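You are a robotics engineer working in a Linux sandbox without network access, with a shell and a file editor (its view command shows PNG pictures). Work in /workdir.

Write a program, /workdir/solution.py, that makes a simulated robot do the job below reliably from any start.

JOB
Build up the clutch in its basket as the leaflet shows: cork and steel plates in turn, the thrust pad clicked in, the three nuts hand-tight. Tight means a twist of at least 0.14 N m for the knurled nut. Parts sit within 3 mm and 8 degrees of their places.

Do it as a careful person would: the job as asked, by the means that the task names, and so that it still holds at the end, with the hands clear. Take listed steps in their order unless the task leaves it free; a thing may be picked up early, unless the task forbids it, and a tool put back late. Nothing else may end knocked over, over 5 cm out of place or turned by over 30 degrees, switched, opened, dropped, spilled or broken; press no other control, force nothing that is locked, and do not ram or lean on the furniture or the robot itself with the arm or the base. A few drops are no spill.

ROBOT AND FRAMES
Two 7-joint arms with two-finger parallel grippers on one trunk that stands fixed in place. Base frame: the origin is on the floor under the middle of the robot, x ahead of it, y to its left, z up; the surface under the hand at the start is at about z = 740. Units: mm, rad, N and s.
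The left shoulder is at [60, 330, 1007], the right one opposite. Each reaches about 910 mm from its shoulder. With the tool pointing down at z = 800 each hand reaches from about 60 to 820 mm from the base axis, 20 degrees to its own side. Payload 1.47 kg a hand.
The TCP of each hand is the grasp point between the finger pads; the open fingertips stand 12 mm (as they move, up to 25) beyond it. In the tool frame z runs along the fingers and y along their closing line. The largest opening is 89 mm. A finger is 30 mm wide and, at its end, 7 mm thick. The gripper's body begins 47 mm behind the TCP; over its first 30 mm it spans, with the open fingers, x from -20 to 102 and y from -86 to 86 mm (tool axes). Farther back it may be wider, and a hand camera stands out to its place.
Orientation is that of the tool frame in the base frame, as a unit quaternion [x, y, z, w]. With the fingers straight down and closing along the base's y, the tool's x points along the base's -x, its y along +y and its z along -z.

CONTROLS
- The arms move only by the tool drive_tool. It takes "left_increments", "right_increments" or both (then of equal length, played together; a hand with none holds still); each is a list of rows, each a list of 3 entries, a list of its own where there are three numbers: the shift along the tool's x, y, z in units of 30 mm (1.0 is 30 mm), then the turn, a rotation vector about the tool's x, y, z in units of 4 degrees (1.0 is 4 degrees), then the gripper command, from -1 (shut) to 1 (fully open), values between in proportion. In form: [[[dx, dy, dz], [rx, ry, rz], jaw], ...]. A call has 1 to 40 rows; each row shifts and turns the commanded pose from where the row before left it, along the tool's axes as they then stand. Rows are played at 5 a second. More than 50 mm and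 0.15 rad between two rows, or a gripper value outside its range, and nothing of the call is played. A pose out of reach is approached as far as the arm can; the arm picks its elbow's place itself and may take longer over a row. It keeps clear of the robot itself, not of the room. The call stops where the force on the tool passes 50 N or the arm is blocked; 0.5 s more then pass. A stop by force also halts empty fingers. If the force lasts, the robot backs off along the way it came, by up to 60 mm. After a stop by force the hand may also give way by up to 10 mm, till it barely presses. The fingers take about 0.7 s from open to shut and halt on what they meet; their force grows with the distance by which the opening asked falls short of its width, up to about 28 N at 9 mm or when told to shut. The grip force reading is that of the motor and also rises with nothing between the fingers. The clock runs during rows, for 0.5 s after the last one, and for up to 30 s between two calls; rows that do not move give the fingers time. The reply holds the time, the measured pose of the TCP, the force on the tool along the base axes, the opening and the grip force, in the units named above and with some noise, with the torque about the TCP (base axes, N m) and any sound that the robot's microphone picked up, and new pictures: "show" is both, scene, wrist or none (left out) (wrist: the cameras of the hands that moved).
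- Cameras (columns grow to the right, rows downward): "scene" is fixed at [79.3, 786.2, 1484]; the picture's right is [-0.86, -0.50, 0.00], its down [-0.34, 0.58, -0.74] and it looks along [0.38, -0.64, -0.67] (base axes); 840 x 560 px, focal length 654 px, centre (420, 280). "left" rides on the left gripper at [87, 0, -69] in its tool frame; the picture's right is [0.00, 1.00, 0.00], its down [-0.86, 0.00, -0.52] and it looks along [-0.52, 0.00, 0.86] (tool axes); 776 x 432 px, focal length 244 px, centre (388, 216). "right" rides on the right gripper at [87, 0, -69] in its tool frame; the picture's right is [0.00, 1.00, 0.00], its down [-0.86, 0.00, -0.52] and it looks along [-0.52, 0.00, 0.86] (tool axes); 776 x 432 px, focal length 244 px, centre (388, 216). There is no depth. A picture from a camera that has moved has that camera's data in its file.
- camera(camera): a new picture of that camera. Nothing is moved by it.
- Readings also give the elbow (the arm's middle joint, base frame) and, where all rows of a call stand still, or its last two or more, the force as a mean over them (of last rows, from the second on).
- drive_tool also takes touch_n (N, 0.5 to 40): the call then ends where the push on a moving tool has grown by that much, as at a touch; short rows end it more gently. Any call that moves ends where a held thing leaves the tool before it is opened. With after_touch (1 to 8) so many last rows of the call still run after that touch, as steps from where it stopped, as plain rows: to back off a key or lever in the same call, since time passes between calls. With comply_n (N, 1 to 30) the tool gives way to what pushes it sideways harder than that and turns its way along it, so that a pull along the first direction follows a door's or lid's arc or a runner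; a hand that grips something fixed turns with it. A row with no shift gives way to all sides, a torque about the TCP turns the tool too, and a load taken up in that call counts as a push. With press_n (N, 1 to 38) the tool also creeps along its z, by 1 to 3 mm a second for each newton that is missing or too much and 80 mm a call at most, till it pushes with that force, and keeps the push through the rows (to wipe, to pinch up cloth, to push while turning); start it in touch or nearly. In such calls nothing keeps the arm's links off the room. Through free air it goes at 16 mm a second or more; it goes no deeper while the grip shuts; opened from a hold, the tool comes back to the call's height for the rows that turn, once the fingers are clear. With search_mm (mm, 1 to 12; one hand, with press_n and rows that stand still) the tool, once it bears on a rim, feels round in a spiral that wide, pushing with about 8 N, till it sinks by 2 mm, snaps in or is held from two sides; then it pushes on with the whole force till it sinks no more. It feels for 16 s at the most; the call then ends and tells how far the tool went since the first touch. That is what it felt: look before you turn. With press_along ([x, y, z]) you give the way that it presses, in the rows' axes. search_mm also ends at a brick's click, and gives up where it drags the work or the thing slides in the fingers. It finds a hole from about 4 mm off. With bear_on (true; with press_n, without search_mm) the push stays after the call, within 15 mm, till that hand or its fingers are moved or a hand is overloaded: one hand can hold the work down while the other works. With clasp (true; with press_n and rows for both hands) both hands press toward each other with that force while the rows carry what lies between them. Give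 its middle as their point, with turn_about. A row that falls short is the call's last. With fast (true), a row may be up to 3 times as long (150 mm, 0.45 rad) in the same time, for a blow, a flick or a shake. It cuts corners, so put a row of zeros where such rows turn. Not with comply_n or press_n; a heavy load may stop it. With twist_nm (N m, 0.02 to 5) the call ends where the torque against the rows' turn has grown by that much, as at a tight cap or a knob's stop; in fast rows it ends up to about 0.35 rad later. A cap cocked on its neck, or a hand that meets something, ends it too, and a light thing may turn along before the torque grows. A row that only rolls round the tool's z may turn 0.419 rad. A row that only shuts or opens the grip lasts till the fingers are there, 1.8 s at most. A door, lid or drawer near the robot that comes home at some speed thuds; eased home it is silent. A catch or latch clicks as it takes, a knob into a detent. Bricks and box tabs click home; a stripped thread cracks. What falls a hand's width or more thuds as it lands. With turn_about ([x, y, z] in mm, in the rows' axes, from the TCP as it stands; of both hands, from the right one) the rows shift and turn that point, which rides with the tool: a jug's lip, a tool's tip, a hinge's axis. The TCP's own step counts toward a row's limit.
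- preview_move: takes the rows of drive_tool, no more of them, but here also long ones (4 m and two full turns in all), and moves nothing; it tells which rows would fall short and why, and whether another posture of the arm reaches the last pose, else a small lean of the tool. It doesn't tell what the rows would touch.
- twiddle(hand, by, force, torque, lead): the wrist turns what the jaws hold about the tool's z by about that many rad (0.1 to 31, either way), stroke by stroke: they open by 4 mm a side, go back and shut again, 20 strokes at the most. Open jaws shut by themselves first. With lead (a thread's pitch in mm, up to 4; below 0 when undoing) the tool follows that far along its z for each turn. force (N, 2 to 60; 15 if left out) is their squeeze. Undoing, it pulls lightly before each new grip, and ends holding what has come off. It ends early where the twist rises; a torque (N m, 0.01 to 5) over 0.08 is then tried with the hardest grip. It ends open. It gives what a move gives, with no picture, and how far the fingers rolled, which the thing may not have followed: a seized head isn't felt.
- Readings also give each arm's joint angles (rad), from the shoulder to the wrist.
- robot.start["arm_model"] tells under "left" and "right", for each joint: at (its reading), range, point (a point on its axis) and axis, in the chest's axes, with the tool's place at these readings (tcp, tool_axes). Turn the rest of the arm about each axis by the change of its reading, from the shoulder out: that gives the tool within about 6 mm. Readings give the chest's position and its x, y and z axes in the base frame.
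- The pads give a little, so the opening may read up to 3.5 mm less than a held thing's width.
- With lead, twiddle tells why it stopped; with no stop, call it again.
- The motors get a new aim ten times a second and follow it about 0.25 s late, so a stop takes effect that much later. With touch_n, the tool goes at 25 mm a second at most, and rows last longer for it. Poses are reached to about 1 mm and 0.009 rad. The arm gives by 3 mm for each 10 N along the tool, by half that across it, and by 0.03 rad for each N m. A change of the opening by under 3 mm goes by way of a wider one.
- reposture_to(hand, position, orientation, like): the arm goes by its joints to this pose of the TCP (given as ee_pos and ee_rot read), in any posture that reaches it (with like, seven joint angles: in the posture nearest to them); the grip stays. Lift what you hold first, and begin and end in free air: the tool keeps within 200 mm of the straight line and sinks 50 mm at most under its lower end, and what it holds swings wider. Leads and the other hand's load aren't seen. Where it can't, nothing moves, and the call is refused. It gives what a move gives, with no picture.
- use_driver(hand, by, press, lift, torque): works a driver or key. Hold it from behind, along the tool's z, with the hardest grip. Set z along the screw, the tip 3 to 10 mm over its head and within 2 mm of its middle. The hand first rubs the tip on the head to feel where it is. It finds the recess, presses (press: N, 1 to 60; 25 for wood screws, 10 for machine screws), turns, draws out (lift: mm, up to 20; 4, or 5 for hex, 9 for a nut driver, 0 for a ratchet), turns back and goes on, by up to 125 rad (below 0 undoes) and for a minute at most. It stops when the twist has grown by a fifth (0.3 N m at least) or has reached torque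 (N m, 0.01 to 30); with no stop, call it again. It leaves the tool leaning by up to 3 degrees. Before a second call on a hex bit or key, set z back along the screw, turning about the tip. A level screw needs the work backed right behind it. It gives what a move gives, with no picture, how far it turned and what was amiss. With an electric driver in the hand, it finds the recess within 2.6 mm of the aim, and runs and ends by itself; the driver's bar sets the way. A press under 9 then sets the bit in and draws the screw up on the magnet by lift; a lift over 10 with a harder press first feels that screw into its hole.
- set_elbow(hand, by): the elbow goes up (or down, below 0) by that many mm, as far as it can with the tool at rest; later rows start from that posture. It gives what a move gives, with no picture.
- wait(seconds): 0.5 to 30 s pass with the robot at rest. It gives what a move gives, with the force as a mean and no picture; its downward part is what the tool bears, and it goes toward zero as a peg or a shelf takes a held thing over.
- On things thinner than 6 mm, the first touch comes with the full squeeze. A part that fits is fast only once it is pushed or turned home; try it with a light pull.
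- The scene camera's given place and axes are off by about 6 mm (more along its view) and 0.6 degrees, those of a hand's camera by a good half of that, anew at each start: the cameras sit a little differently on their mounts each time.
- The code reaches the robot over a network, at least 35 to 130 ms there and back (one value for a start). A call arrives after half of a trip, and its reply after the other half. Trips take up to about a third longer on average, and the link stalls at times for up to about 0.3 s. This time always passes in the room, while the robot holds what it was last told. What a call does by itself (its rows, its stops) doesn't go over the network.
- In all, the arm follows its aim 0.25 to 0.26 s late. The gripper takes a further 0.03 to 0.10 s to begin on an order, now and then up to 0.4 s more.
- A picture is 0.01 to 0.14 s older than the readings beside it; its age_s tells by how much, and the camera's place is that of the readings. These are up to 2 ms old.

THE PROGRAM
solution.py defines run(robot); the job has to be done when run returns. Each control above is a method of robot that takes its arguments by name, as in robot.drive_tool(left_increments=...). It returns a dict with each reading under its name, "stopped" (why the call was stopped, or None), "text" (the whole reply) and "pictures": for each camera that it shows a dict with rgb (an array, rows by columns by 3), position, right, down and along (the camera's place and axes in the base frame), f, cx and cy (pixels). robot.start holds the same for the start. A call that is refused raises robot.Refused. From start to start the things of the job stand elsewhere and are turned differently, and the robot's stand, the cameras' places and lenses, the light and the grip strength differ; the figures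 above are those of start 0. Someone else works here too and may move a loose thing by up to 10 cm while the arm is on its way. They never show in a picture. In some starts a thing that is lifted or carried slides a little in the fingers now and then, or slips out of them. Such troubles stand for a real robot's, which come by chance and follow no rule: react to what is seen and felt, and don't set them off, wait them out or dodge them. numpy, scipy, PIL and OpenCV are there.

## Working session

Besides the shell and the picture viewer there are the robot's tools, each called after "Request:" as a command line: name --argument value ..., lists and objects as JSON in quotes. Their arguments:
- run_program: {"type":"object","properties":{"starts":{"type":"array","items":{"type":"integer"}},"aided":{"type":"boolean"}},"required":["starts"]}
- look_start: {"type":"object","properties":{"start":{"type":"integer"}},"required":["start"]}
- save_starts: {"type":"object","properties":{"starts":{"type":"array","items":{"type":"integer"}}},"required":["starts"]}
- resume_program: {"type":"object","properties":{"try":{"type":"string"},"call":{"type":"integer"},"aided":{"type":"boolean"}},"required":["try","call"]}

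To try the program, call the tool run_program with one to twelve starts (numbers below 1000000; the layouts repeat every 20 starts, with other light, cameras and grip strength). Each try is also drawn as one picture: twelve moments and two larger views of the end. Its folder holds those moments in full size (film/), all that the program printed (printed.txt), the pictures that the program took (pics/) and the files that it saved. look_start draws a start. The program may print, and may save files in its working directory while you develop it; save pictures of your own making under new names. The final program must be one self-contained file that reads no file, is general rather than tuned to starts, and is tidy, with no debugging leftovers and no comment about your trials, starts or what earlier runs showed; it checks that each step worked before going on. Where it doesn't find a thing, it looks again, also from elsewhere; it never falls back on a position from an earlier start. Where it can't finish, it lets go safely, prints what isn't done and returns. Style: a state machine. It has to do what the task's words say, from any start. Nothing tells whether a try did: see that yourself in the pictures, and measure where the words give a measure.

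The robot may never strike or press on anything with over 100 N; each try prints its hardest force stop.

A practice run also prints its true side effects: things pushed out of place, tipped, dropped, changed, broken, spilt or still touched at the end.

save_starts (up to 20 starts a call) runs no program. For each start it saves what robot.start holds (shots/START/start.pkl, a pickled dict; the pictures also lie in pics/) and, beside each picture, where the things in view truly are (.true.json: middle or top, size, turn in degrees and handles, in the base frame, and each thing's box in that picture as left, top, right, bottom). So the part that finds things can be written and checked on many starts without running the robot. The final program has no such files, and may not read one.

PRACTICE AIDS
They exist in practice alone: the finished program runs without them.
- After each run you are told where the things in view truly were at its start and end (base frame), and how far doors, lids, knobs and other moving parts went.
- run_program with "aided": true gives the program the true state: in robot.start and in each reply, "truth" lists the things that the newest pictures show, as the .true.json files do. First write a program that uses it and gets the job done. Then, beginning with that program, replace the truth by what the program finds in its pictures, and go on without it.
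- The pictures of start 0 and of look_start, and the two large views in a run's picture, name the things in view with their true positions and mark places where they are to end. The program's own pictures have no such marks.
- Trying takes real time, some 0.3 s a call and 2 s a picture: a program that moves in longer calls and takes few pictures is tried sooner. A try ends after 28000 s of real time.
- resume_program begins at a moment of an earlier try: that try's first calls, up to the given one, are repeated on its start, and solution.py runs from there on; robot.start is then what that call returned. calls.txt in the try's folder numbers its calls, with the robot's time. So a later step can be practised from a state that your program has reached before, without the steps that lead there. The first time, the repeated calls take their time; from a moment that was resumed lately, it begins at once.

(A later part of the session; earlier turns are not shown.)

```bash
cd /workdir/dev; cat src/a_base.py
```

```text
"""Builds up the clutch in its basket as the leaflet shows.

The hand cameras find and measure every part. The left arm assembles; the right arm
brings over what the left cannot reach. Lengths are in mm, angles in degrees.
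"""
import itertools
import math
from collections import namedtuple
from functools import cached_property

import cv2
import numpy as np
from scipy.ndimage import minimum_filter1d
from scipy.optimize import least_squares
from scipy.spatial.transform import Rotation

# ---------------------------------------------------------------- geometry

UP = np.array([0.0, 0.0, 1.0])
TOOL_DOWN = np.diag([-1.0, 1.0, -1.0])
CAMERA_IN_TOOL = np.array([86.65, 0.0, -69.2])
CAMERA_PITCH = 31.13
FULL_OPEN = 89.0


def turn(vector):
    """Rotation matrix of a rotation vector given in degrees."""
    return cv2.Rodrigues(np.radians(np.asarray(vector, float)))[0]


def turn_of(matrix):
    """Rotation vector, in degrees, of a rotation matrix."""
    return np.degrees(Rotation.from_matrix(matrix).as_rotvec())


def spin(angle):
    return turn([0, 0, angle])


def tool_down(yaw, lean=0.0):
    """Tool axes with the camera on the side yaw + 180; lean swings the fingertips toward yaw."""
    return spin(yaw) @ turn([0, -lean, 0]) @ TOOL_DOWN


def heading(angle):
    return np.array([math.cos(math.radians(angle)), math.sin(math.radians(angle)), 0.0])


def bearing(vector):
    return math.degrees(math.atan2(vector[1], vector[0]))


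def wrap(angle, period=360.0):
    return (angle + period / 2) % period - period / 2


def at_height(point, z):
    return np.array([point[0], point[1], z], float)


def apart(a, b):
    """Distance on the level."""
    return math.hypot(a[0] - b[0], a[1] - b[1])


def unit(vector):
    return vector / np.linalg.norm(vector, axis=-1, keepdims=True)


def tip_length(width):
    """How far the fingertips stand beyond the TCP at this opening."""
    return math.sqrt(55 ** 2 - (width / 2 - 9) ** 2) - 29.8


class Trouble(Exception):
    """A step did not work as it should."""


# ---------------------------------------------------------------- arms


class Chain:
    """Kinematics of one arm, in postures that keep the elbow close to the body."""

    def __init__(self, start, side):
        model = start["arm_model"][side]
        chest, axes = np.array(start["chest position"]), np.array(start["chest axes"])
        self.readings = np.array(model["at"])
        self.limits = np.array(model["range"])
        self.points = np.array(model["point"]) @ axes + chest
        self.axes = unit(np.array(model["axis"]) @ axes)
        self.tcp = np.array(model["tcp"]) @ axes + chest
        self.tool = (np.array(model["tool_axes"]) @ axes).T
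        self.shoulder = self.points[0]
        self.beside_wall = side == "right"

    def forward(self, joints):
        rot, shift, points, axes = np.eye(3), np.zeros(3), [], []
        for point, axis, angle in zip(self.points, self.axes, joints - self.readings):
            points.append(rot @ point + shift)
            axes.append(rot @ axis)
            rot = rot @ cv2.Rodrigues(axis * angle)[0]
            shift = points[-1] - rot @ point
        return rot @ self.tcp + shift, rot @ self.tool, np.array(points), np.array(axes)

    def rightmost(self, joints):
        """The least y of the elbow's and the wrist's housings."""
        _, _, points, axes = self.forward(joints)
        return min(points[3, 1] - 90 * abs(axes[3, 1]) - 40, points[4, 1] - 110)

    def solve(self, pos, rot, wrist=(0.0, 1.1)):
        """Joint angles for a pose, or None where it is out of easy reach."""
        out = pos - 250 * rot[:, 2] - self.shoulder
        swing, twist, moving = math.radians(bearing(out)), 0.0, [0, 1, 3, 4, 5, 6]
        if self.beside_wall and swing > 0:  # an elbow that leans back must not swing out
            twist, moving = swing * np.clip((570 - math.hypot(*out[:2])) / 170, 0, 1), [1, 2, 3, 4, 5, 6]
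        joints = np.array([swing - twist, 0.3 * (twist == 0), twist, 1.5, *wrist, 0.0])
        _, first, _, axes = self.forward(joints)
        joints[6] = np.radians(turn_of(rot @ first.T)) @ axes[6]
        for _ in range(30):
            now, now_rot, points, axes = self.forward(joints)
            miss = np.r_[pos - now, 300 * np.radians(turn_of(rot @ now_rot.T))]
            if np.linalg.norm(miss) < 0.1:
                joints[[4, 6]] = wrap(joints[[4, 6]], 2 * math.pi)
                inside = (joints > self.limits[:, 0] + 0.1) & (joints < self.limits[:, 1] - 0.1)
                unfolded = 0.75 < joints[3] < 2.98 and apart(points[6], self.shoulder) > 225
                return joints if inside.all() and unfolded else None
            slope = np.vstack([np.cross(axes, now - points).T, 300 * axes.T])[:, moving]
            step = np.linalg.solve(slope.T @ slope + 100 * np.eye(6), slope.T @ miss)
            joints[moving] += step * min(1.0, 0.5 / np.abs(step).max())
        return None

    def reach(self, pos, rot):
        """Like solve, but also tries the wrist bent sideways for a tool that leans far."""
        for wrist in [(0.0, 1.1)] + [(1.2, 1.5), (-1.2, 1.5)] * int(rot[2, 2] > -0.8):
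            joints = self.solve(pos, rot, wrist)
            if joints is not None:
                return joints
        return None


class Arm:
    """One arm: its latest readings, the pose it was told to hold, and its camera's calibration."""

    def __init__(self, robot, side):
        self.robot, self.side, self.sign = robot, side, 1 if side == "left" else -1
        self.chain = Chain(robot.start, side)
        self.bias = np.zeros(3)
        self.read(robot.start)
        self.aim, self.aim_rot, self.opening = self.pos, self.rot, self.width
        self.mount, self.cast = np.zeros(6), np.zeros(2)
        self.load = np.zeros((0, 3))

    def shape(self):
        """Points on the hand and on what it holds, in the tool frame."""
        return np.vstack([hand_shape(self.width), self.load])

    def read(self, reply):
        self.pos = np.array(reply[self.side + "_ee_pos"]) + self.bias
        self.rot = Rotation.from_quat(reply[self.side + "_ee_rot"]).as_matrix()
        self.force = np.array(reply[self.side + "_wrist_force"], float)
        self.width = reply[self.side + "_gripper_width"]
        self.joints = np.array(reply[self.side + "_joint angles"], float)
        self.stopped, self.text = reply["stopped"], reply["text"]

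    def row(self, shift=(0, 0, 0), roll=(0, 0, 0)):
        jaw = float(np.clip(2 * self.opening / FULL_OPEN - 1, -1, 1))
        return [[float(v) / 30 for v in shift], [float(v) / 4 for v in roll], jaw]

    def play(self, rows, **options):
        self.read(self.robot.drive_tool(**{self.side + "_increments": rows}, **options))

    def move(self, pos, rot=None, step=30.0, **options):
        """Goes along a straight line; tells whether it got to the end."""
        pos, rot = np.array(pos, float), self.aim_rot if rot is None else rot
        way, roll = pos - self.aim, turn_of(self.aim_rot.T @ rot)
        count = max(1, math.ceil(np.linalg.norm(way) / step), math.ceil(np.linalg.norm(roll) / 7))
        rows = [self.row((self.aim_rot @ turn(roll * i / count)).T @ way / count, roll / count)
                for i in range(count)]
        for first in range(0, count, 40):
            self.play(rows[first:first + 40], **options)
            if self.stopped:
                break
        if self.stopped and "row's line" in self.stopped:
            self.aim = self.aim + unit(way) * ((self.pos - self.aim) @ unit(way))
        elif self.stopped:
            self.aim, self.aim_rot = self.pos, self.rot
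        else:
            self.aim, self.aim_rot = pos, rot
        return not self.stopped

    def feel(self, pos, force=3.0):
        """Goes slowly down to a place until something is touched; tells how high over it the hand stays."""
        self.move(pos, step=5, touch_n=force)
        return self.pos[2] - pos[2]

    def press(self, force, rows, **options):
        """Plays rows while pushing down; tells whether anything snapped home."""
        self.play(rows, press_n=force, press_along=(self.aim_rot.T @ -UP).tolist(), **options)
        snapped = "heard: snap" in self.text
        self.rest()
        return snapped

    def rest(self):
        """Tells the hand to hold the pose that it has."""
        if not self.reposture(self.pos - self.bias, self.rot, self.joints):
            self.aim, self.aim_rot = self.pos, self.rot

    def wiggle(self, force, pivot, angle, shift):
        """Pushes down while rocking about an upright axis through the pivot and circling a little."""
        share = np.linspace(0, 1, 41)
        phases, size = 2 * math.pi * share * (2 if angle < 15 else 1), shift * np.sin(math.pi * share)
        path = np.c_[size * np.cos(6 * math.pi * share), size * np.sin(6 * math.pi * share), 0 * size]
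        steps = zip(np.diff(path, axis=0) @ self.aim_rot, np.outer(np.diff(angle * np.sin(phases)), self.aim_rot[2]))
        about = self.aim_rot.T @ (at_height(pivot, self.aim[2]) - self.aim)
        self.press(force, [self.row(*step) for step in steps], turn_about=about.tolist())

    def settle(self, pos, rot=None, within=0.5, tries=4):
        """Goes to a pose and trims away what the readings show to be left over."""
        self.move(pos, rot)
        for _ in range(tries):
            miss = self.pos - pos
            if self.stopped or (np.linalg.norm(miss[:2]) < within and abs(miss[2]) < 2 * within):
                break
            self.aim = self.aim + miss * (0.9 if np.linalg.norm(miss) > 1.5 else 0.65)
            self.move(pos)

    def reposture(self, pos, rot, joints):
        """Swings to a pose by the joints; tells whether the robot took the order."""
        try:
            self.read(self.robot.reposture_to(
                hand=self.side, position=[float(v) for v in pos],
                orientation=Rotation.from_matrix(rot).as_quat().tolist(), like=joints.tolist()))
        except self.robot.Refused:
            return False
        self.aim, self.aim_rot = (self.pos, self.rot) if self.stopped else (np.array(pos, float), rot)
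        return True

    def set_opening(self, opening, rows=1):
        self.opening = opening
        self.play([self.row()] * rows)

    def look(self):
        view = View(self.robot.camera(camera=self.side)["pictures"][self.side], self)
        offset = 0.3 * np.clip(view.tool_pos - self.pos, -1, 1)
        self.bias, self.pos = self.bias + offset, self.pos + offset
        return view
```

```bash
cd /workdir/dev; cat src/b_view.py src/c_spot.py src/d_fit.py
```

```text
# ---------------------------------------------------------------- pictures

WOOD, MAT, METAL, BRASS, RED, BLUE, CORK, HIDDEN = range(8)
TINTS = np.array([(0.10, -0.26), (-0.20, -0.10), (-0.05, 0.02), (0.17, -0.52),
                  (0.60, -0.20), (-0.27, 0.22), (0.26, -0.27)], np.float32)  # log R/G, log B/G


class View:
    """A hand camera's picture together with the place it was taken from."""

    def __init__(self, picture, arm):
        self.picture, self.arm, self.opening = picture, arm, arm.width
        self.rgb, self.focal = picture["rgb"], picture["f"]
        self.middle = np.array([picture["cx"], picture["cy"]]) - 0.5
        given = np.array([picture[name] for name in ("right", "down", "along")], float).T
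        self.given_axes = Rotation.from_matrix(given).as_matrix()
        self.tool_rot = self.given_axes @ spin(-90) @ turn([0, CAMERA_PITCH, 0])
        self.tool_pos = picture["position"] - self.tool_rot @ CAMERA_IN_TOOL
        self.remount(arm.mount)

    def remount(self, mount):
        """Corrects the camera's given place by a shift and a turn in its own axes."""
        self.place = self.picture["position"] + self.given_axes @ mount[:3]
        self.axes = self.given_axes @ turn(mount[3:])

    def project(self, points):
        local = (points - self.place) @ self.axes
        return local[..., :2] / np.maximum(local[..., 2:], 1.0) * self.focal + self.middle

    def sample(self, image, pixels, smooth=True, outside=0):
        """The image's values at an array of pixel places."""
        grid = pixels.astype(np.float32).reshape(len(pixels), -1, 2)
        values = cv2.remap(image, grid, None, cv2.INTER_LINEAR if smooth else cv2.INTER_NEAREST,
                           borderMode=cv2.BORDER_CONSTANT, borderValue=(outside,) * 4)
        return values.reshape(pixels.shape[:-1] + image.shape[2:])

    def paint(self, image, points, value):
        """Fills the part of an image that the hull of the points takes up."""
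        if ((points - self.place) @ self.axes[:, 2]).min() > 5:
            cv2.fillConvexPoly(image, cv2.convexHull(self.project(points).round().astype(np.int32)), value)

    @cached_property
    def covered(self):
        """Mask of the pixels that the gripper fills."""
        mask = np.zeros(self.rgb.shape[:2], np.uint8)
        mask[375:] = 1
        for points, side in itertools.product(finger_shape(self.opening), (1, -1)):
            self.paint(mask, (points * [1, side, 1]) @ self.tool_rot.T + self.tool_pos, 1)
        return cv2.dilate(mask, np.ones((5, 5), np.uint8))

    @cached_property
    def shades(self):
        """The picture, lightly smoothed, with its dark tones spread."""
        return cv2.GaussianBlur(np.sqrt(self.rgb.astype(np.float32) * 255), (0, 0), 0.6)

    def tint(self):
        """Each pixel's colour without its brightness."""
        logs = np.log(cv2.GaussianBlur(self.rgb.astype(np.float32), (0, 0), 0.7) + 6)
        return logs[..., ::2] - logs[..., 1:2]

    @cached_property
    def colours(self):
        tint = self.tint()
        nearest = np.argmin([((tint - known) ** 2).sum(-1) for known in TINTS + self.arm.cast], axis=0)
        return np.where(self.covered, HIDDEN, nearest).astype(np.uint8)

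    def colours_at(self, points):
        return self.sample(self.colours, self.project(points), smooth=False, outside=HIDDEN)

    def slant(self, points):
        """Tangent of the angle between the line of sight and the vertical."""
        sight = points - self.place
        return np.hypot(sight[..., 0], sight[..., 1]) / -sight[..., 2]


def colour_cast(views):
    """A camera's colour cast: the shift at which both the board's and the mat's tint are common."""
    tints = np.vstack([view.tint()[:260:2, ::2].reshape(-1, 2) for view in views])
    counts = cv2.GaussianBlur(np.histogram2d(*tints.T, 161, [(-0.805, 0.805)] * 2)[0], (0, 0), 2)
    wood, mat = (counts[i - 20:i + 21, j - 20:j + 21] for i, j in np.rint(TINTS[[WOOD, MAT]] * 100 + 80).astype(int))
    return (np.array(np.unravel_index(np.argmax(wood * mat), wood.shape), np.float32) - 20) / 100


def level_grid(low, high, z, gap):
    """Points on a level, as an image whose rows run along x and columns along y."""
    xs, ys = np.meshgrid(np.arange(low[0], high[0], gap), np.arange(low[1], high[1], gap), indexing="ij")
    return np.stack([xs, ys, np.full_like(xs, z)], -1)


# ---------------------------------------------------------------- the parts, and spotting them

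# colour and band (inner and outer radius) as seen from above; height, and usual level over the table
Kind = namedtuple("Kind", "name colour inner outer height level")
BASKET = Kind("basket", METAL, 0, 55, 64, 55)
WASHER = Kind("thrust washer", BRASS, 12.5, 21, 4, 22)
HUB = Kind("hub", METAL, 0, 49, 58, 18)
CORK_PLATE = Kind("cork plate", CORK, 35.5, 49, 3, 22)
STEEL_PLATE = Kind("steel plate", METAL, 35, 49, 2, 21)
PRESSURE_PLATE = Kind("pressure plate", METAL, 0, 49, 18, 20)
PAD = Kind("thrust pad", BRASS, 0, 8, 15, 15)
SPRING = Kind("spring", RED, 0, 7, 20, 15)
NUT = Kind("nut", METAL, 0, 9.5, 11, 13)
SMALL = (PAD, SPRING, NUT)
KINDS = (BASKET, WASHER, HUB, CORK_PLATE, STEEL_PLATE, PRESSURE_PLATE) + SMALL


def band_mean(image, seen, inner, outer):
    """Mean of the image over a band round each pixel, and the share of the band that is seen."""
    span = np.arange(-math.ceil(outer), math.ceil(outer) + 1)
    radius = np.hypot(*np.meshgrid(span, span))
    band = ((radius >= inner) & (radius <= outer)).astype(np.float32)
    share, total = (cv2.filter2D(i.astype(np.float32), -1, band / band.sum(), borderType=cv2.BORDER_CONSTANT)
                    for i in (seen, image * seen))
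    return total / np.maximum(share, 0.05), share


def spot(view, kind, table):
    """Places in one view that look like this kind of part, as (score, point) pairs."""
    gap = 1.0 if kind.outer < 15 else 2.0
    reach = min(300.0, 1.4 * (view.place[2] - table) + kind.outer)
    grid = level_grid(view.place - reach, view.place + reach, table + kind.level, gap)
    colours = view.colours_at(grid)
    seen, match = colours != HIDDEN, colours == kind.colour

    def mean(image, inner, outer):
        return band_mean(image, seen, inner / gap, outer / gap)

    score, share = mean(match, kind.inner + 2 if kind.inner else 0, kind.outer - 2)
    if kind is BASKET:
        score = score * np.minimum(mean(colours == BLUE, 52, 80)[0] / 0.1, 1)
    else:
        around = mean(match, kind.outer + 6, kind.outer + 12)[0]
        score -= np.maximum(around, mean(match, 0, kind.inner - 5)[0]) if kind.inner else around
    if kind in (HUB, PRESSURE_PLATE):
        bright = np.log(view.sample(view.shades[..., 1], view.project(grid)) + 1)
        rough = mean(np.abs(bright - cv2.blur(bright, (5, 5))), 28, 38)[0]
        score *= np.clip(0.5 + (rough - 0.02) * (50 if kind is HUB else -50), 0.4, 1)
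        score -= 3 * mean(colours == BLUE, 50, 75)[0]
    score[(share < 0.8) | (view.slant(grid) > 1.15)] = 0
    width = int(kind.outer / gap) * 2 + 1
    peaks = (score > 0.3) & (score >= cv2.dilate(score, np.ones((width, width), np.uint8)))
    return list(zip(score[peaks], grid[peaks]))


def gather(views, kind, table):
    """The likely places of this kind of part over several views, the best first."""
    found = [(score / (1 + 0.3 * view.slant(point) ** 2), point)
             for view in views for score, point in spot(view, kind, table)]
    places = []
    for score, point in sorted(found, key=lambda pair: -pair[0]):
        if all(apart(point, other) > 1.2 * kind.outer + 7 for _, other in places):
            places.append((score, point))
    return places


# ---------------------------------------------------------------- measuring by edges


class Pose(namedtuple("Pose", "pos rot")):
    """The middle of a part's underside, and its axes."""

    @property
    def yaw(self):
        return bearing(self.rot[:, 0])

    @property
    def axis(self):
        return self.rot[:, 2]

    @property
    def tilt(self):
        return math.degrees(math.acos(np.clip(self.rot[2, 2], -1, 1)))

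    def point(self, local):
        return local @ self.rot.T + self.pos

    def moved(self, change):
        """Shifted by the first three entries, spun by the fourth, tipped by the last two."""
        change = np.r_[change, np.zeros(6 - len(change))]
        return Pose(self.pos + change[:3], self.rot @ turn(change[[4, 5, 3]]))

    def within(self, pos, rot):
        """This pose in the given frame."""
        return Pose(rot.T @ (self.pos - pos), rot.T @ self.rot)

    def beyond(self, pos, rot):
        """This pose, given in that frame, in the base frame."""
        return Pose(rot @ self.pos + pos, rot @ self.rot)


# An edge model has a row per sample: the point, the edge's direction, the height of the wall
# that falls away to its right (below 0: to its left), and the radius of a post whose outline it is.


def arc(radius, z, wall, start=0, end=360, centre=(0, 0), gap=2.0):
    count = max(2, round(math.radians(end - start) * radius / gap))
    angles = np.radians(start + (end - start) * (np.arange(count) + 0.5) / count)
    return np.array([(centre[0] + radius * c, centre[1] + radius * s, z, -s, c, 0, wall, 0)
                     for c, s in zip(np.cos(angles), np.sin(angles))])


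def line(start, end, wall, bulge=0, gap=0.7):
    way = np.subtract(end, start)
    count = max(2, round(np.linalg.norm(way) / gap))
    return np.array([(*(start + way * (i + 0.5) / count), *unit(way), wall, bulge) for i in range(count)])


def flanks(inner, outer, half_width, z, wall):
    """The two sides of a tab that points along x; with a wall below 0, of a slot."""
    return np.vstack([line((inner, side * half_width, z), (outer, side * half_width, z), -side * wall)
                      for side in (1, -1)])


def post(x, radius, low, high):
    return np.vstack([line((x, 0, low), (x, 0, high), 0, side * radius, 1.5) for side in (1, -1)])


def repeat(count, *pieces, first=0):
    rows = np.vstack(pieces)
    turns = [spin(first + 360 * i / count).T for i in range(count)]
    return np.vstack([np.c_[rows[:, :3] @ t, rows[:, 3:6] @ t, rows[:, 6:]] for t in turns])


def edge_points(view, model, pose):
    """Where a model's edges lie in the base frame, as seen from this view."""
    points, ways = pose.point(model[:, :3]), model[:, 3:6] @ pose.rot.T
    if model[:, 7].any():
        points = points + model[:, 7:] * unit(np.cross(ways, view.place - points))
    return points, ways


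def edge_pixels(view, model, pose):
    """A model's edge pixels, their normals, and which of them show as one clean edge."""
    points, ways = edge_points(view, model, pose)
    pixels = view.project(points)
    along = unit(view.project(points + 0.1 * ways) - pixels)
    normals = np.c_[along[:, 1], -along[:, 0]]
    facing = (np.cross(ways, pose.axis) * (view.place - points)).sum(1) * model[:, 6] > 0
    foot = view.project(points - np.abs(model[:, 6:7]) * pose.axis)
    wall = np.abs(((foot - pixels) * normals).sum(1)) * facing
    free = view.sample(view.covered, pixels, smooth=False, outside=1) == 0
    return pixels, normals, free & ((wall < 0.7) | (wall > 4))


def find_edges(view, image, pixels, normals, reach):
    """The strongest edge within reach along each normal: how far off it is, and how strong."""
    steps = np.arange(-reach - 0.75, reach + 0.76, 0.25)
    profile = view.sample(image, pixels[:, None] + normals[:, None] * steps[:, None])
    slope = np.linalg.norm((profile[:, 4:] - profile[:, :-4]).reshape(len(pixels), len(steps) - 4, -1), axis=2)
    before, here, after = slope[:, :-2], slope[:, 1:-1], slope[:, 2:]
    steps = steps[3:-3]
    peaks = here * (here >= before) * (here >= after)
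    best = np.arange(len(pixels)), np.argmax(peaks * np.exp(-(steps / (1.2 * reach)) ** 2), axis=1)
    bend = np.minimum(before[best] - 2 * here[best] + after[best], -1e-6)
    return steps[best[1]] + 0.125 * np.clip((before[best] - after[best]) / bend, -2, 2), peaks[best]


def fit(views, model, pose, reaches, tipping=False, images=None, calibrate=False):
    """Moves a model onto the pictures' edges. Gives the pose and the share of edges that agree."""
    count, share = 6 if tipping else 4, 0.0
    for reach in reaches:
        marks, tried = [], 0
        for view, image in zip(views, images or [view.shades for view in views]):
            pixels, normals, clean = edge_pixels(view, model, pose)
            offsets, strength = find_edges(view, image, pixels, normals, reach)
            good = clean & (strength > 4)
            marks.append((view, model[good], (pixels + normals * offsets[:, None])[good], normals[good]))
            tried += clean.sum()
        if sum(len(mark[1]) for mark in marks) < 20:
            return pose, 0.0

        def misses(change):
            moved, parts = pose.moved(change[:count]), [0.05 * change]
            for view, rows, pixels, normals in marks:
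                if calibrate:
                    view.remount(view.arm.mount + change[count:])
                parts.append(((view.project(edge_points(view, rows, moved)[0]) - pixels) * normals).sum(1))
            return np.concatenate(parts)

        best = least_squares(misses, np.zeros(count + 6 * calibrate), loss="soft_l1",
                             f_scale=0.15 * reach, xtol=1e-3, ftol=1e-4)
        share = (np.abs(misses(best.x)[len(best.x):]) < 0.7).sum() / tried
        pose = pose.moved(best.x[:count])
        if calibrate:
            views[0].arm.mount = views[0].arm.mount + best.x[count:]
    return pose, share


def edge_score(views, model, pose):
    """How well a model's edges show in the pictures at this pose, from 0 to 1."""
    scores = []
    for view in views:
        pixels, normals, clean = edge_pixels(view, model, pose)
        sides = view.sample(view.shades, pixels[:, None] + normals[:, None] * np.array([[1.0], [-1.0]]))
        contrast = np.linalg.norm(sides[:, 0] - sides[:, 1], axis=1)[clean]
        scores.append(contrast / (contrast + 20))
    scores = np.concatenate(scores)
    return scores.mean() if len(scores) else 0.0


def scan(views, model, pose, changes):
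    """The best of several poses near a given one."""
    return max((pose.moved(change) for change in changes), key=lambda p: edge_score(views, model, p))


def spins(start, end, step=1.5):
    return [(0, 0, 0, angle) for angle in np.arange(start, end, step)]
```

```bash
cd /workdir/dev; cat src/d_models.py src/e_room.py
```

```text
STUD_RING = 21.0
RIM = repeat(6, arc(54.85, 64.4, 30, 12, 48), arc(52.5, 64.4, -30, 12, 48), flanks(52.2, 54.4, 9.8, 64.4, -30))
STUDS = repeat(3, arc(2.85, 57.6, 13, centre=(STUD_RING, 0), gap=1), post(STUD_RING, 4, 32, 44),
               post(STUD_RING, 3, 47, 56), first=60)
DRUM = np.vstack([arc(27.7, 24.9, -21), arc(30.3, 24.9, 3), arc(15.9, 12.7, 8),
                  repeat(6, arc(33.8, 22.4, 18, 11, 49), flanks(31, 33.5, 4.75, 22.4, -18)),
                  repeat(3, arc(9.5, 12.7, -12, 25, 95, gap=1), flanks(10, 12, 2.5, 12.7, -12))])
BOSS = np.vstack([arc(8.4, 17.6, 10, gap=1), arc(3.2, 18, -8, gap=1)])
HOLES = repeat(3, arc(4.5, 7.6, -7, centre=(STUD_RING, 0), gap=1), first=60)

# per kind: the angle after which it repeats, its outline, and all its edges
Model = namedtuple("Model", "period outline edges")
MODELS = {
    BASKET: Model(60, np.vstack([arc(54.85, 64.4, 0, gap=4), arc(52.5, 64.4, 0, gap=4)]),
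                  np.vstack([RIM, arc(8, 56, 10, gap=1)])),
    WASHER: Model(360, np.vstack([arc(21, 2.5, 0), arc(12.5, 2.5, 0)]),
                  np.vstack([arc(21, 4, 4, gap=1), arc(12.5, 4, -4, gap=1)])),
    HUB: Model(120, arc(49, 2.5, 0), np.vstack([arc(48.7, 3.5, 3.5), DRUM, STUDS])),
    CORK_PLATE: Model(60, np.vstack([arc(49, 2, 0), arc(35.5, 2, 0)]), np.vstack([
        arc(35.5, 3.8, -3), repeat(6, arc(49, 3.8, 3, 11, 49), line((55, -6, 3.8), (55, 6, 3.8), 3),
                                   flanks(50, 54.3, 7, 3.8, 3))])),
    STEEL_PLATE: Model(60, np.vstack([arc(49, 1, 0), arc(35, 1, 0)]), np.vstack([
        arc(49, 2, 2), repeat(6, arc(34.95, 2, -2, 9, 51), flanks(32.2, 34.3, 4, 2, 2),
                              line((31.8, -3.3, 2), (31.8, 3.3, 2), -2, gap=1.5))])),
    PRESSURE_PLATE: Model(120, arc(49, 6.5, 0), np.vstack([arc(49, 8, 8), HOLES, BOSS])),
}


def outline_images(views, kind):
    own = [kind.colour] + [METAL] * (kind is CORK_PLATE)
    return [cv2.GaussianBlur(100 * np.isin(view.colours, own).astype(np.float32), (0, 0), 1) for view in views]


def find_turn(views, edges, pose, period):
    """The pose spun so that the edges that are not round fall into place."""
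    across = np.abs((unit(edges[:, :2]) * edges[:, 3:5]).sum(1)) > 0.3
    return scan(views, edges[across], pose, spins(0, period)) if across.any() else pose


def measure_large(views, kind, guess):
    """The pose of a large part that lies near the guess, and the share of its edges that agree."""
    model, pose = MODELS[kind], Pose(guess, np.eye(3))
    if kind is BASKET:
        for span, step in ((26, 2), (2, 1)):
            shifts = np.arange(-span, span + 1, step)
            pose = scan(views, model.outline, pose, itertools.product(shifts, shifts))
    else:
        pose, _ = fit(views, model.outline, pose, (14, 7, 4), True, outline_images(views, kind))
    pose = find_turn(views, model.edges, pose, model.period)
    pose, share = fit(views, model.edges, pose, (3, 2, 1.5), tipping=kind is not BASKET)
    if pose.tilt < 80 / kind.outer:
        pose, share = fit(views, model.edges, Pose(pose.pos, spin(pose.yaw)), (1.5,))
    return pose, share


def measure_held(view, kind, guess):
    """The pose of a large part in the fingers, where it may have slid; and the share of its edges that agree."""
    model = MODELS[kind]
    loose, _ = fit([view], model.outline, guess, (14, 7, 4), tipping=True)
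    starts = (guess, scan([view], model.edges, loose, spins(-15, 15.1)))
    fits = [fit([view], model.edges, start, (4, 2, 1.5), tipping=True) for start in starts]
    return fits[1] if fits[1][1] > fits[0][1] + 0.05 else fits[0]


def key_contrast(views, basket):
    """Above 0 where the shaft's three dark keys lie along the basket's x, below 0 for 60 degrees on."""
    key = block((10.3, 11.3), (-0.7, 0.7), (40, 47), 1)
    light = [np.mean([np.log(view.sample(view.shades, view.project(basket.point(key @ spin(angle).T))) + 1)
                      for view in views for angle in range(first, 360, 120)]) for first in (0, 60)]
    return light[1] - light[0]


# ---------------------------------------------------------------- measuring small parts by their outline

# the circles (radius, height) whose hull is the part
HULLS = {SPRING: [(7, 0.5), (7, 19.5)], NUT: [(9.5, 0.3), (9.5, 10.7)], PAD: [(2.8, 0), (8, 6.3), (8, 14.5)]}
NUT_FACE = np.vstack([arc(9.2, 11, 0, gap=1.5), arc(3, 11, 0, gap=0.5)])


def extent(kind, axes, ways):
    """How far a small part reaches from its middle, for each of its axes and each way."""
    along = axes @ ways.T
    across = np.sqrt(np.maximum(1 - along ** 2, 0))
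    return np.max([radius * across + (z - kind.height / 2) * along for radius, z in HULLS[kind]], axis=0)


def grazing_planes(view, kind, middle, axis):
    """Normals of the planes through the camera that touch the part's blob, or None."""
    centre = view.project(middle)
    scale = view.focal / ((middle - view.place) @ view.axes[:, 2])
    angles = np.radians(np.arange(0, 360, 12))
    ring = np.c_[np.cos(angles), np.sin(angles), np.zeros_like(angles)]
    if axis is None:
        bounds = centre + 17 * scale * ring[:, :2]
    else:
        frame = axis_frame(axis)
        bounds = np.vstack([view.project(middle + (ring * (radius + 2) + UP * (z - kind.height / 2) * 1.25) @ frame.T)
                            for radius, z in HULLS[kind]])
    window = cv2.fillConvexPoly(np.zeros_like(view.colours), cv2.convexHull(bounds.round().astype(np.int32)), 1)
    blob = (view.colours == kind.colour).astype(np.uint8)
    disc = cv2.getStructuringElement(cv2.MORPH_ELLIPSE, (5, 5))
    blob = cv2.morphologyEx(cv2.morphologyEx(blob, cv2.MORPH_CLOSE, disc) & window, cv2.MORPH_OPEN, disc)
    count, labels, stats, _ = cv2.connectedComponentsWithStats(blob)
    if count < 2 or stats[1:, 4].max() < 70 * scale ** 2:
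        return None
    pixels = np.argwhere(labels == 1 + np.argmax(stats[1:, 4]))[:, ::-1]
    outermost = pixels[np.argmax(pixels @ ring[:, :2].T, axis=0)]
    beyond = outermost + 2.5 * ring[:, :2]
    true_edge = ~np.isin(view.sample(view.colours, beyond, smooth=False, outside=HIDDEN), (kind.colour, HIDDEN))
    offsets = ((outermost - view.middle) * ring[:, :2]).sum(1) + 0.3
    return unit(np.c_[ring[:, :2], -offsets / view.focal] @ view.axes.T)[true_edge]


def axis_frame(axis):
    """Axes whose z is the given one, reached from upright by the shortest turn."""
    hinge = np.cross(UP, axis)
    if np.linalg.norm(hinge) < 1e-6:
        return np.diag([1.0, np.sign(axis[2]), np.sign(axis[2])])
    return turn(unit(hinge) * math.degrees(math.acos(np.clip(axis[2], -1, 1))))


def sphere(step):
    return np.array([heading(angle) * math.sin(math.radians(tilt)) + UP * math.cos(math.radians(tilt))
                     for tilt in range(0, 181, step)
                     for angle in np.linspace(0, 360, 1 + int(360 / step * math.sin(math.radians(tilt))), False)])


def fit_outline(views, kind, guess, floors, axes=sphere(5)):
    """The middle and the axis that best explain a small part's blobs, and how far off they are in mm."""
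    middle, axis, cost = guess, None, math.inf
    plain = (np.abs(axes[:, 2]) > 0.999) | (np.abs(axes[:, 2]) < 0.001)
    for narrow in (False, False, True):
        planes = [(view, grazing_planes(view, kind, middle, axis if narrow else None)) for view in views]
        planes = [(view, normals) for view, normals in planes if normals is not None and len(normals) > 8]
        if len(planes) < min(2, len(views)):
            return guess, None, math.inf
        normals = np.vstack([normals for _, normals in planes])
        offsets = np.concatenate([normals @ (view.place - middle) for view, normals in planes])
        slope = np.c_[normals, np.ones(len(normals))]
        wanted = offsets - extent(kind, axes, normals)
        weights = np.ones_like(wanted)
        for _ in range(5):
            normal = np.einsum("an,ni,nj->aij", weights, slope, slope, optimize=True) + np.diag([0.01] * 3 + [10])
            shifts = np.linalg.solve(normal, ((weights * wanted) @ slope)[..., None])[..., 0]
            misses = shifts @ slope.T - wanted
            weights = 1 / (1 + (misses / 0.5) ** 2)
        costs = np.minimum(np.abs(misses), 1.5).mean(1)
        lowest = middle[2] + shifts[:, 2:3] - extent(kind, axes, -UP[None])
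        aloft = np.clip(np.abs(lowest - floors - 1).min(1) - 1.5, 0, 3)
        best = np.argmin(costs + 0.1 * aloft - 0.1 * plain)
        middle, axis, cost = middle + shifts[best, :3], axes[best], costs[best]
    return middle, axis, cost


def measure_small(views, kind, guess, floors):
    """The pose of a small part that rests near the guess, most likely on one of the floors; or None."""
    middle, axis, cost = fit_outline(views, kind, guess, floors)
    if kind is NUT and axis is not None:  # its wall mirrors the floor, so an upright nut is known by its face
        pose, share = fit(views, NUT_FACE, Pose(at_height(middle, middle[2] - 10), np.eye(3)), (6, 3, 2))
        if share > 0.68:
            middle, axis, cost = pose.pos + UP * kind.height / 2, UP, 0.0
    if cost > 0.75:
        return None
    if kind is not PAD and axis[2] < 0:
        axis = -axis
    drops = middle[2] - extent(kind, axis[None], -UP[None])[0, 0] - floors
    drop = min(drops, key=abs)
    return Pose(middle - UP * drop * (abs(drop) < 3.5) - axis * kind.height / 2, axis_frame(axis))

# ---------------------------------------------------------------- keeping clear

BOARD_HEIGHT = 12.0
Post = namedtuple("Post", "centre radius top")


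def block(xs, ys, zs, gap=10.0):
    """Points that fill a box."""
    lines = [np.linspace(a, b, math.ceil(abs(b - a) / gap) + 1) for a, b in (xs, ys, zs)]
    return np.stack(np.meshgrid(*lines), -1).reshape(-1, 3)


def finger_shape(opening):
    """Points on one finger and its linkage, in the tool frame."""
    half, tip = opening / 2, tip_length(opening)
    return [block((-15, 15), (half, half + 6.5), (tip - 17, tip), 4.3),
            block((-10, 10), (half, half + 13), (tip - 33, tip - 17), 7),
            block((-15, 15), (half, half + 28), (tip - 55, tip - 33), 15),
            block((-15, 15), (half, half + 42), (-60, -47), 15)]


def both_sides(points):
    return np.vstack([points, points * [1, -1, 1]])


BODY = np.vstack([block((-20, 20), (-50, 50), (-77, -47), 20),
                  block((62, 104), (-24, 24), (-95, -47), 16),
                  block((-42, 42), (-55, 55), (-260, -77), 45)])


def hand_shape(opening):
    return np.vstack([both_sides(np.vstack(finger_shape(opening))), BODY])


def gap_to(posts, points):
    """The least room between points and upright cylinders."""
    return min((np.maximum(np.hypot(*(points[:, :2] - centre[:2]).T) - radius, points[:, 2] - top).min()
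                for centre, radius, top in posts), default=math.inf)


def opened(mask, size):
    """A mask without the pieces that are narrower than size."""
    return cv2.morphologyEx(mask.astype(np.uint8), cv2.MORPH_OPEN, np.ones((size, size), np.uint8))


class Part:
    """A part and the place where it was last seen."""

    def __init__(self, kind, pos):
        self.kind, self.pos = kind, pos

    def post(self):
        if self.kind in SMALL:
            return Post(self.pos, 12, self.pos[2] + 22)
        return Post(self.pos, self.kind.outer + 5, self.pos[2] + self.kind.height + 2)


class Room:
    """What the arms must keep clear of: table, board, parts, the leaflet behind and the wall on the right."""

    def __init__(self, wall):
        self.table, self.wall = 740.0, wall
        self.board, self.board_size = Pose(np.zeros(3), np.eye(3)), np.zeros(2)
        self.ys, self.backs = [0.0], [2000.0]
        self.parts, self.fixed, self.failures = [], [], []

    @property
    def board_top(self):
        return self.table + BOARD_HEIGHT

    def find_wall(self, views):
        """The wall stands where the mat ends on the right."""
        grid = level_grid((200, -800), (800, 0), self.table, 4)
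        colours = np.array([view.colours_at(grid) for view in views])
        mat = opened((colours == MAT).any(0) & ~(colours == METAL).any(0), 5)
        self.wall = min(self.wall, np.percentile(np.where(mat, grid[..., 1], 0).min(1), 20))

    def chart(self, views):
        """Finds the board's outline and the line behind it where the free mat ends."""
        grid = level_grid((120, -600), (1000, 740), self.board_top, 2)
        colours = np.array([view.colours_at(grid) for view in views])
        wood = opened((colours == WOOD).any(0) & ~(colours == MAT).any(0), 7)
        count, labels, stats, _ = cv2.connectedComponentsWithStats(wood)
        if count < 2 or stats[1:, 4].max() < 10000:
            raise Trouble("the board is not in sight")
        outline = grid[labels == 1 + np.argmax(stats[1:, 4])][:, :2].astype(np.float32)
        centre, _, angle = cv2.minAreaRect(outline)
        self.board = Pose(at_height(centre, self.board_top), spin(wrap(angle, 90)))
        self.board_size = np.abs((outline - centre) @ self.board.rot[:2, :2]).max(0)
        grid[..., 2] = self.table
        colours = np.array([view.colours_at(grid) for view in views])
        behind = (grid - self.board.pos) @ self.board.rot[:, 0] > self.board_size[0] + 6
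        taken = opened(behind & (colours != HIDDEN).any(0) & ~(colours == MAT).any(0), 19)
        self.ys = grid[0, :, 1]
        self.backs = minimum_filter1d(np.where(taken, grid[..., 0], 2000.0).min(0), 9)

    def off_board(self, points):
        """How far points lie outside the board's outline; below 0 within it."""
        return (np.abs((points - self.board.pos) @ self.board.rot)[..., :2] - self.board_size).max(-1)

    def ground(self, points):
        return np.where(self.off_board(points) < 0, self.board_top, self.table)

    def back(self, points):
        return np.interp(points[..., 1], self.ys, self.backs)

    def off_leaflet(self, points):
        return (0.87 * (self.back(points) - points[:, 0]) + 0.47 * (points[:, 2] - self.table)).min()

    def doubt(self, part):
        """How often a part of this kind could not be taken from this place."""
        return sum(other.kind is part.kind and apart(other.pos, part.pos) < 15 for other in self.failures)

    def posts(self, but=None):
        return self.fixed + [part.post() for part in self.parts if part is not but]

    def clearance(self, points):
        """The least room between these points and anything known, low fixtures on the board included."""
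        return min(points[:, 2].min() - self.board_top - 12, points[:, 1].min() - self.wall - 10,
                   self.off_leaflet(points), gap_to(self.posts(), points))

    def route(self, arm, pos, rot):
        """The lowest clear way to a pose: a rise, a swing by the joints and a descent."""
        shape = arm.shape()
        if arm.chain.reach(pos, rot) is None:
            return None
        for level in self.table + np.array([0, 90, 120, 150, 180, 220, 260]):
            start, end = at_height(arm.aim, max(arm.aim[2], level)), at_height(pos, max(pos[2], level))
            first = arm.joints if start[2] == arm.aim[2] else arm.chain.solve(start, arm.aim_rot, arm.joints[4:6])
            last = arm.chain.reach(end, rot)
            if first is None or last is None:
                continue
            path, limit = np.linspace(first, last, 25), min(self.wall + 15, arm.chain.rightmost(first) - 3)
            if (all(self.clearance(shape @ r.T + p) >= 8 for p, r, _, _ in map(arm.chain.forward, path))
                    and min(map(arm.chain.rightmost, path)) > limit):
                return start, end, last
        return None

    def travel(self, arm, pos, rot):
        """Takes the hand to a pose; tells whether there was a way."""
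        route = self.route(arm, pos, rot)
        if route is None:
            return False
        start, end, joints = route
        if start[2] > arm.aim[2] and not arm.move(start):
            raise Trouble("the %s arm was stopped while rising" % arm.side)
        if not arm.reposture(end, rot, joints):
            return False
        if arm.stopped or (end[2] > pos[2] and not arm.move(pos)):
            raise Trouble("the %s arm was stopped on its way" % arm.side)
        return True

    def park(self, arm):
        for x in (280, 330, 420):
            pos = np.array([x, max(400 * arm.sign, self.wall + 145), 1000.0])
            rot = tool_down(bearing(pos - arm.chain.shoulder) + 20 * arm.sign)
            if apart(arm.aim, pos) < 1 or self.travel(arm, pos, rot):
                return
        raise Trouble("the %s arm cannot get out of the way" % arm.side)

    def sight(self, arm, target, side, distance, slant=0.36, tip=0):
        """A view of the target, or None; side is the hand's turn from the arm's direction."""
        azimuth = bearing(target - arm.chain.shoulder)
        choices = itertools.product((0, 15, -15, 30, -30), (0, 20, -20, 40, -40), (0, 25, 50, 80))
        for lean, shift, further in sorted(choices, key=lambda c: 3 * abs(c[0]) + abs(c[1]) + c[2]):
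            rot = turn(heading(azimuth - 90) * lean) @ tool_down(azimuth + arm.sign * side + shift, tip)
            pos = target - rot @ (CAMERA_IN_TOOL + (distance + further) * np.array([-slant, 0, 1]))
            if self.clearance(arm.shape() @ rot.T + pos) >= 10 and self.travel(arm, pos, rot):
                return arm.look()
        return None

    def circle(self, arm, target, distance, slant=0.36, sides=(60, 180, 300)):
        """Views of the target from several sides, beginning with the side that the wrist is nearest to."""
        now = arm.sign * (bearing(-arm.rot[:, 0]) - bearing(arm.pos - arm.chain.shoulder)) % 360
        views = [self.sight(arm, target, side, distance, slant) for side in (sides if now < 180 else sides[::-1])]
        return [view for view in views if view]


# ---------------------------------------------------------------- looking over the table


def sweep(room, arm, ys, stops):
    """Views from above along several lines across the board."""
    views, rear = [], room.board.pos[0] + room.board_size[0] - 10
    for count, y in enumerate(ys):
        for x in np.linspace(270, rear, stops)[::(-1) ** count]:
            way = np.array([x, y, 0]) - at_height(arm.chain.shoulder, 0)
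            pos = at_height(arm.chain.shoulder + unit(way) * np.clip(np.linalg.norm(way), 235, 670), room.table + 185)
            if room.travel(arm, pos, tool_down(arm.sign * max(0, arm.sign * bearing(way) + 14))):
                views.append(arm.look())
    arm.cast = colour_cast(views) if views else arm.cast
    return views


def find_parts(room, views, wanted, least):
    """The likeliest places of the wanted kinds, of which none lies on another or on the leaflet."""
    found = [(score, Part(kind, point - UP * kind.height / 2))
             for kind in KINDS if kind in wanted for score, point in gather(views, kind, room.table)
             if score > least and point[0] < room.back(point) + 12]
    parts = []
    for _, part in sorted(found, key=lambda pair: (pair[1].kind in SMALL, 0.2 * room.doubt(pair[1]) - pair[0])):
        more = sum(other.kind is part.kind for other in parts) < wanted.count(part.kind)
        if more and not any(overlap(part, other) for other in parts):
            parts.append(part)
    return parts


def overlap(part, other):
    distance = apart(part.pos, other.pos)
    if part.kind in SMALL and other.kind not in SMALL:
        return other.kind.inner - 14 < distance < other.kind.outer + 6
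    return distance < 0.8 * min(part.kind.outer, other.kind.outer) + 3


def calibrate(room, arm, plate):
    """Finds how the hand's camera really sits, from many views of one steel plate."""
    views = [room.sight(arm, plate.pos, *stand) for stand in (
        (30, 140, 0.36, 0), (30, 150, 0.36, 28), (90, 230, 0.36, 0), (120, 150, 0.7, -28), (150, 130, 0.7, 0),
        (180, 160, 0.36, -28), (210, 230, 0.5, 0), (270, 140, 0.1, 0), (270, 150, 0.36, 28))]
    views, model = [view for view in views if view], MODELS[STEEL_PLATE]
    if len(views) < 6:
        return False
    pose, _ = fit(views, model.outline, Pose(plate.pos, np.eye(3)), (14, 8), images=outline_images(views, STEEL_PLATE))
    pose, _ = fit(views, model.outline, pose, (10, 6, 3), images=outline_images(views, STEEL_PLATE), calibrate=True)
    pose = find_turn(views, model.edges, pose, model.period)
    pose, share = fit(views, model.edges, pose, (2.5, 1.5, 1.5), tipping=True, calibrate=True)
    if share < 0.7 or np.abs(arm.mount).max() > 14:
        arm.mount = np.zeros(6)
    return arm.mount.any()
```

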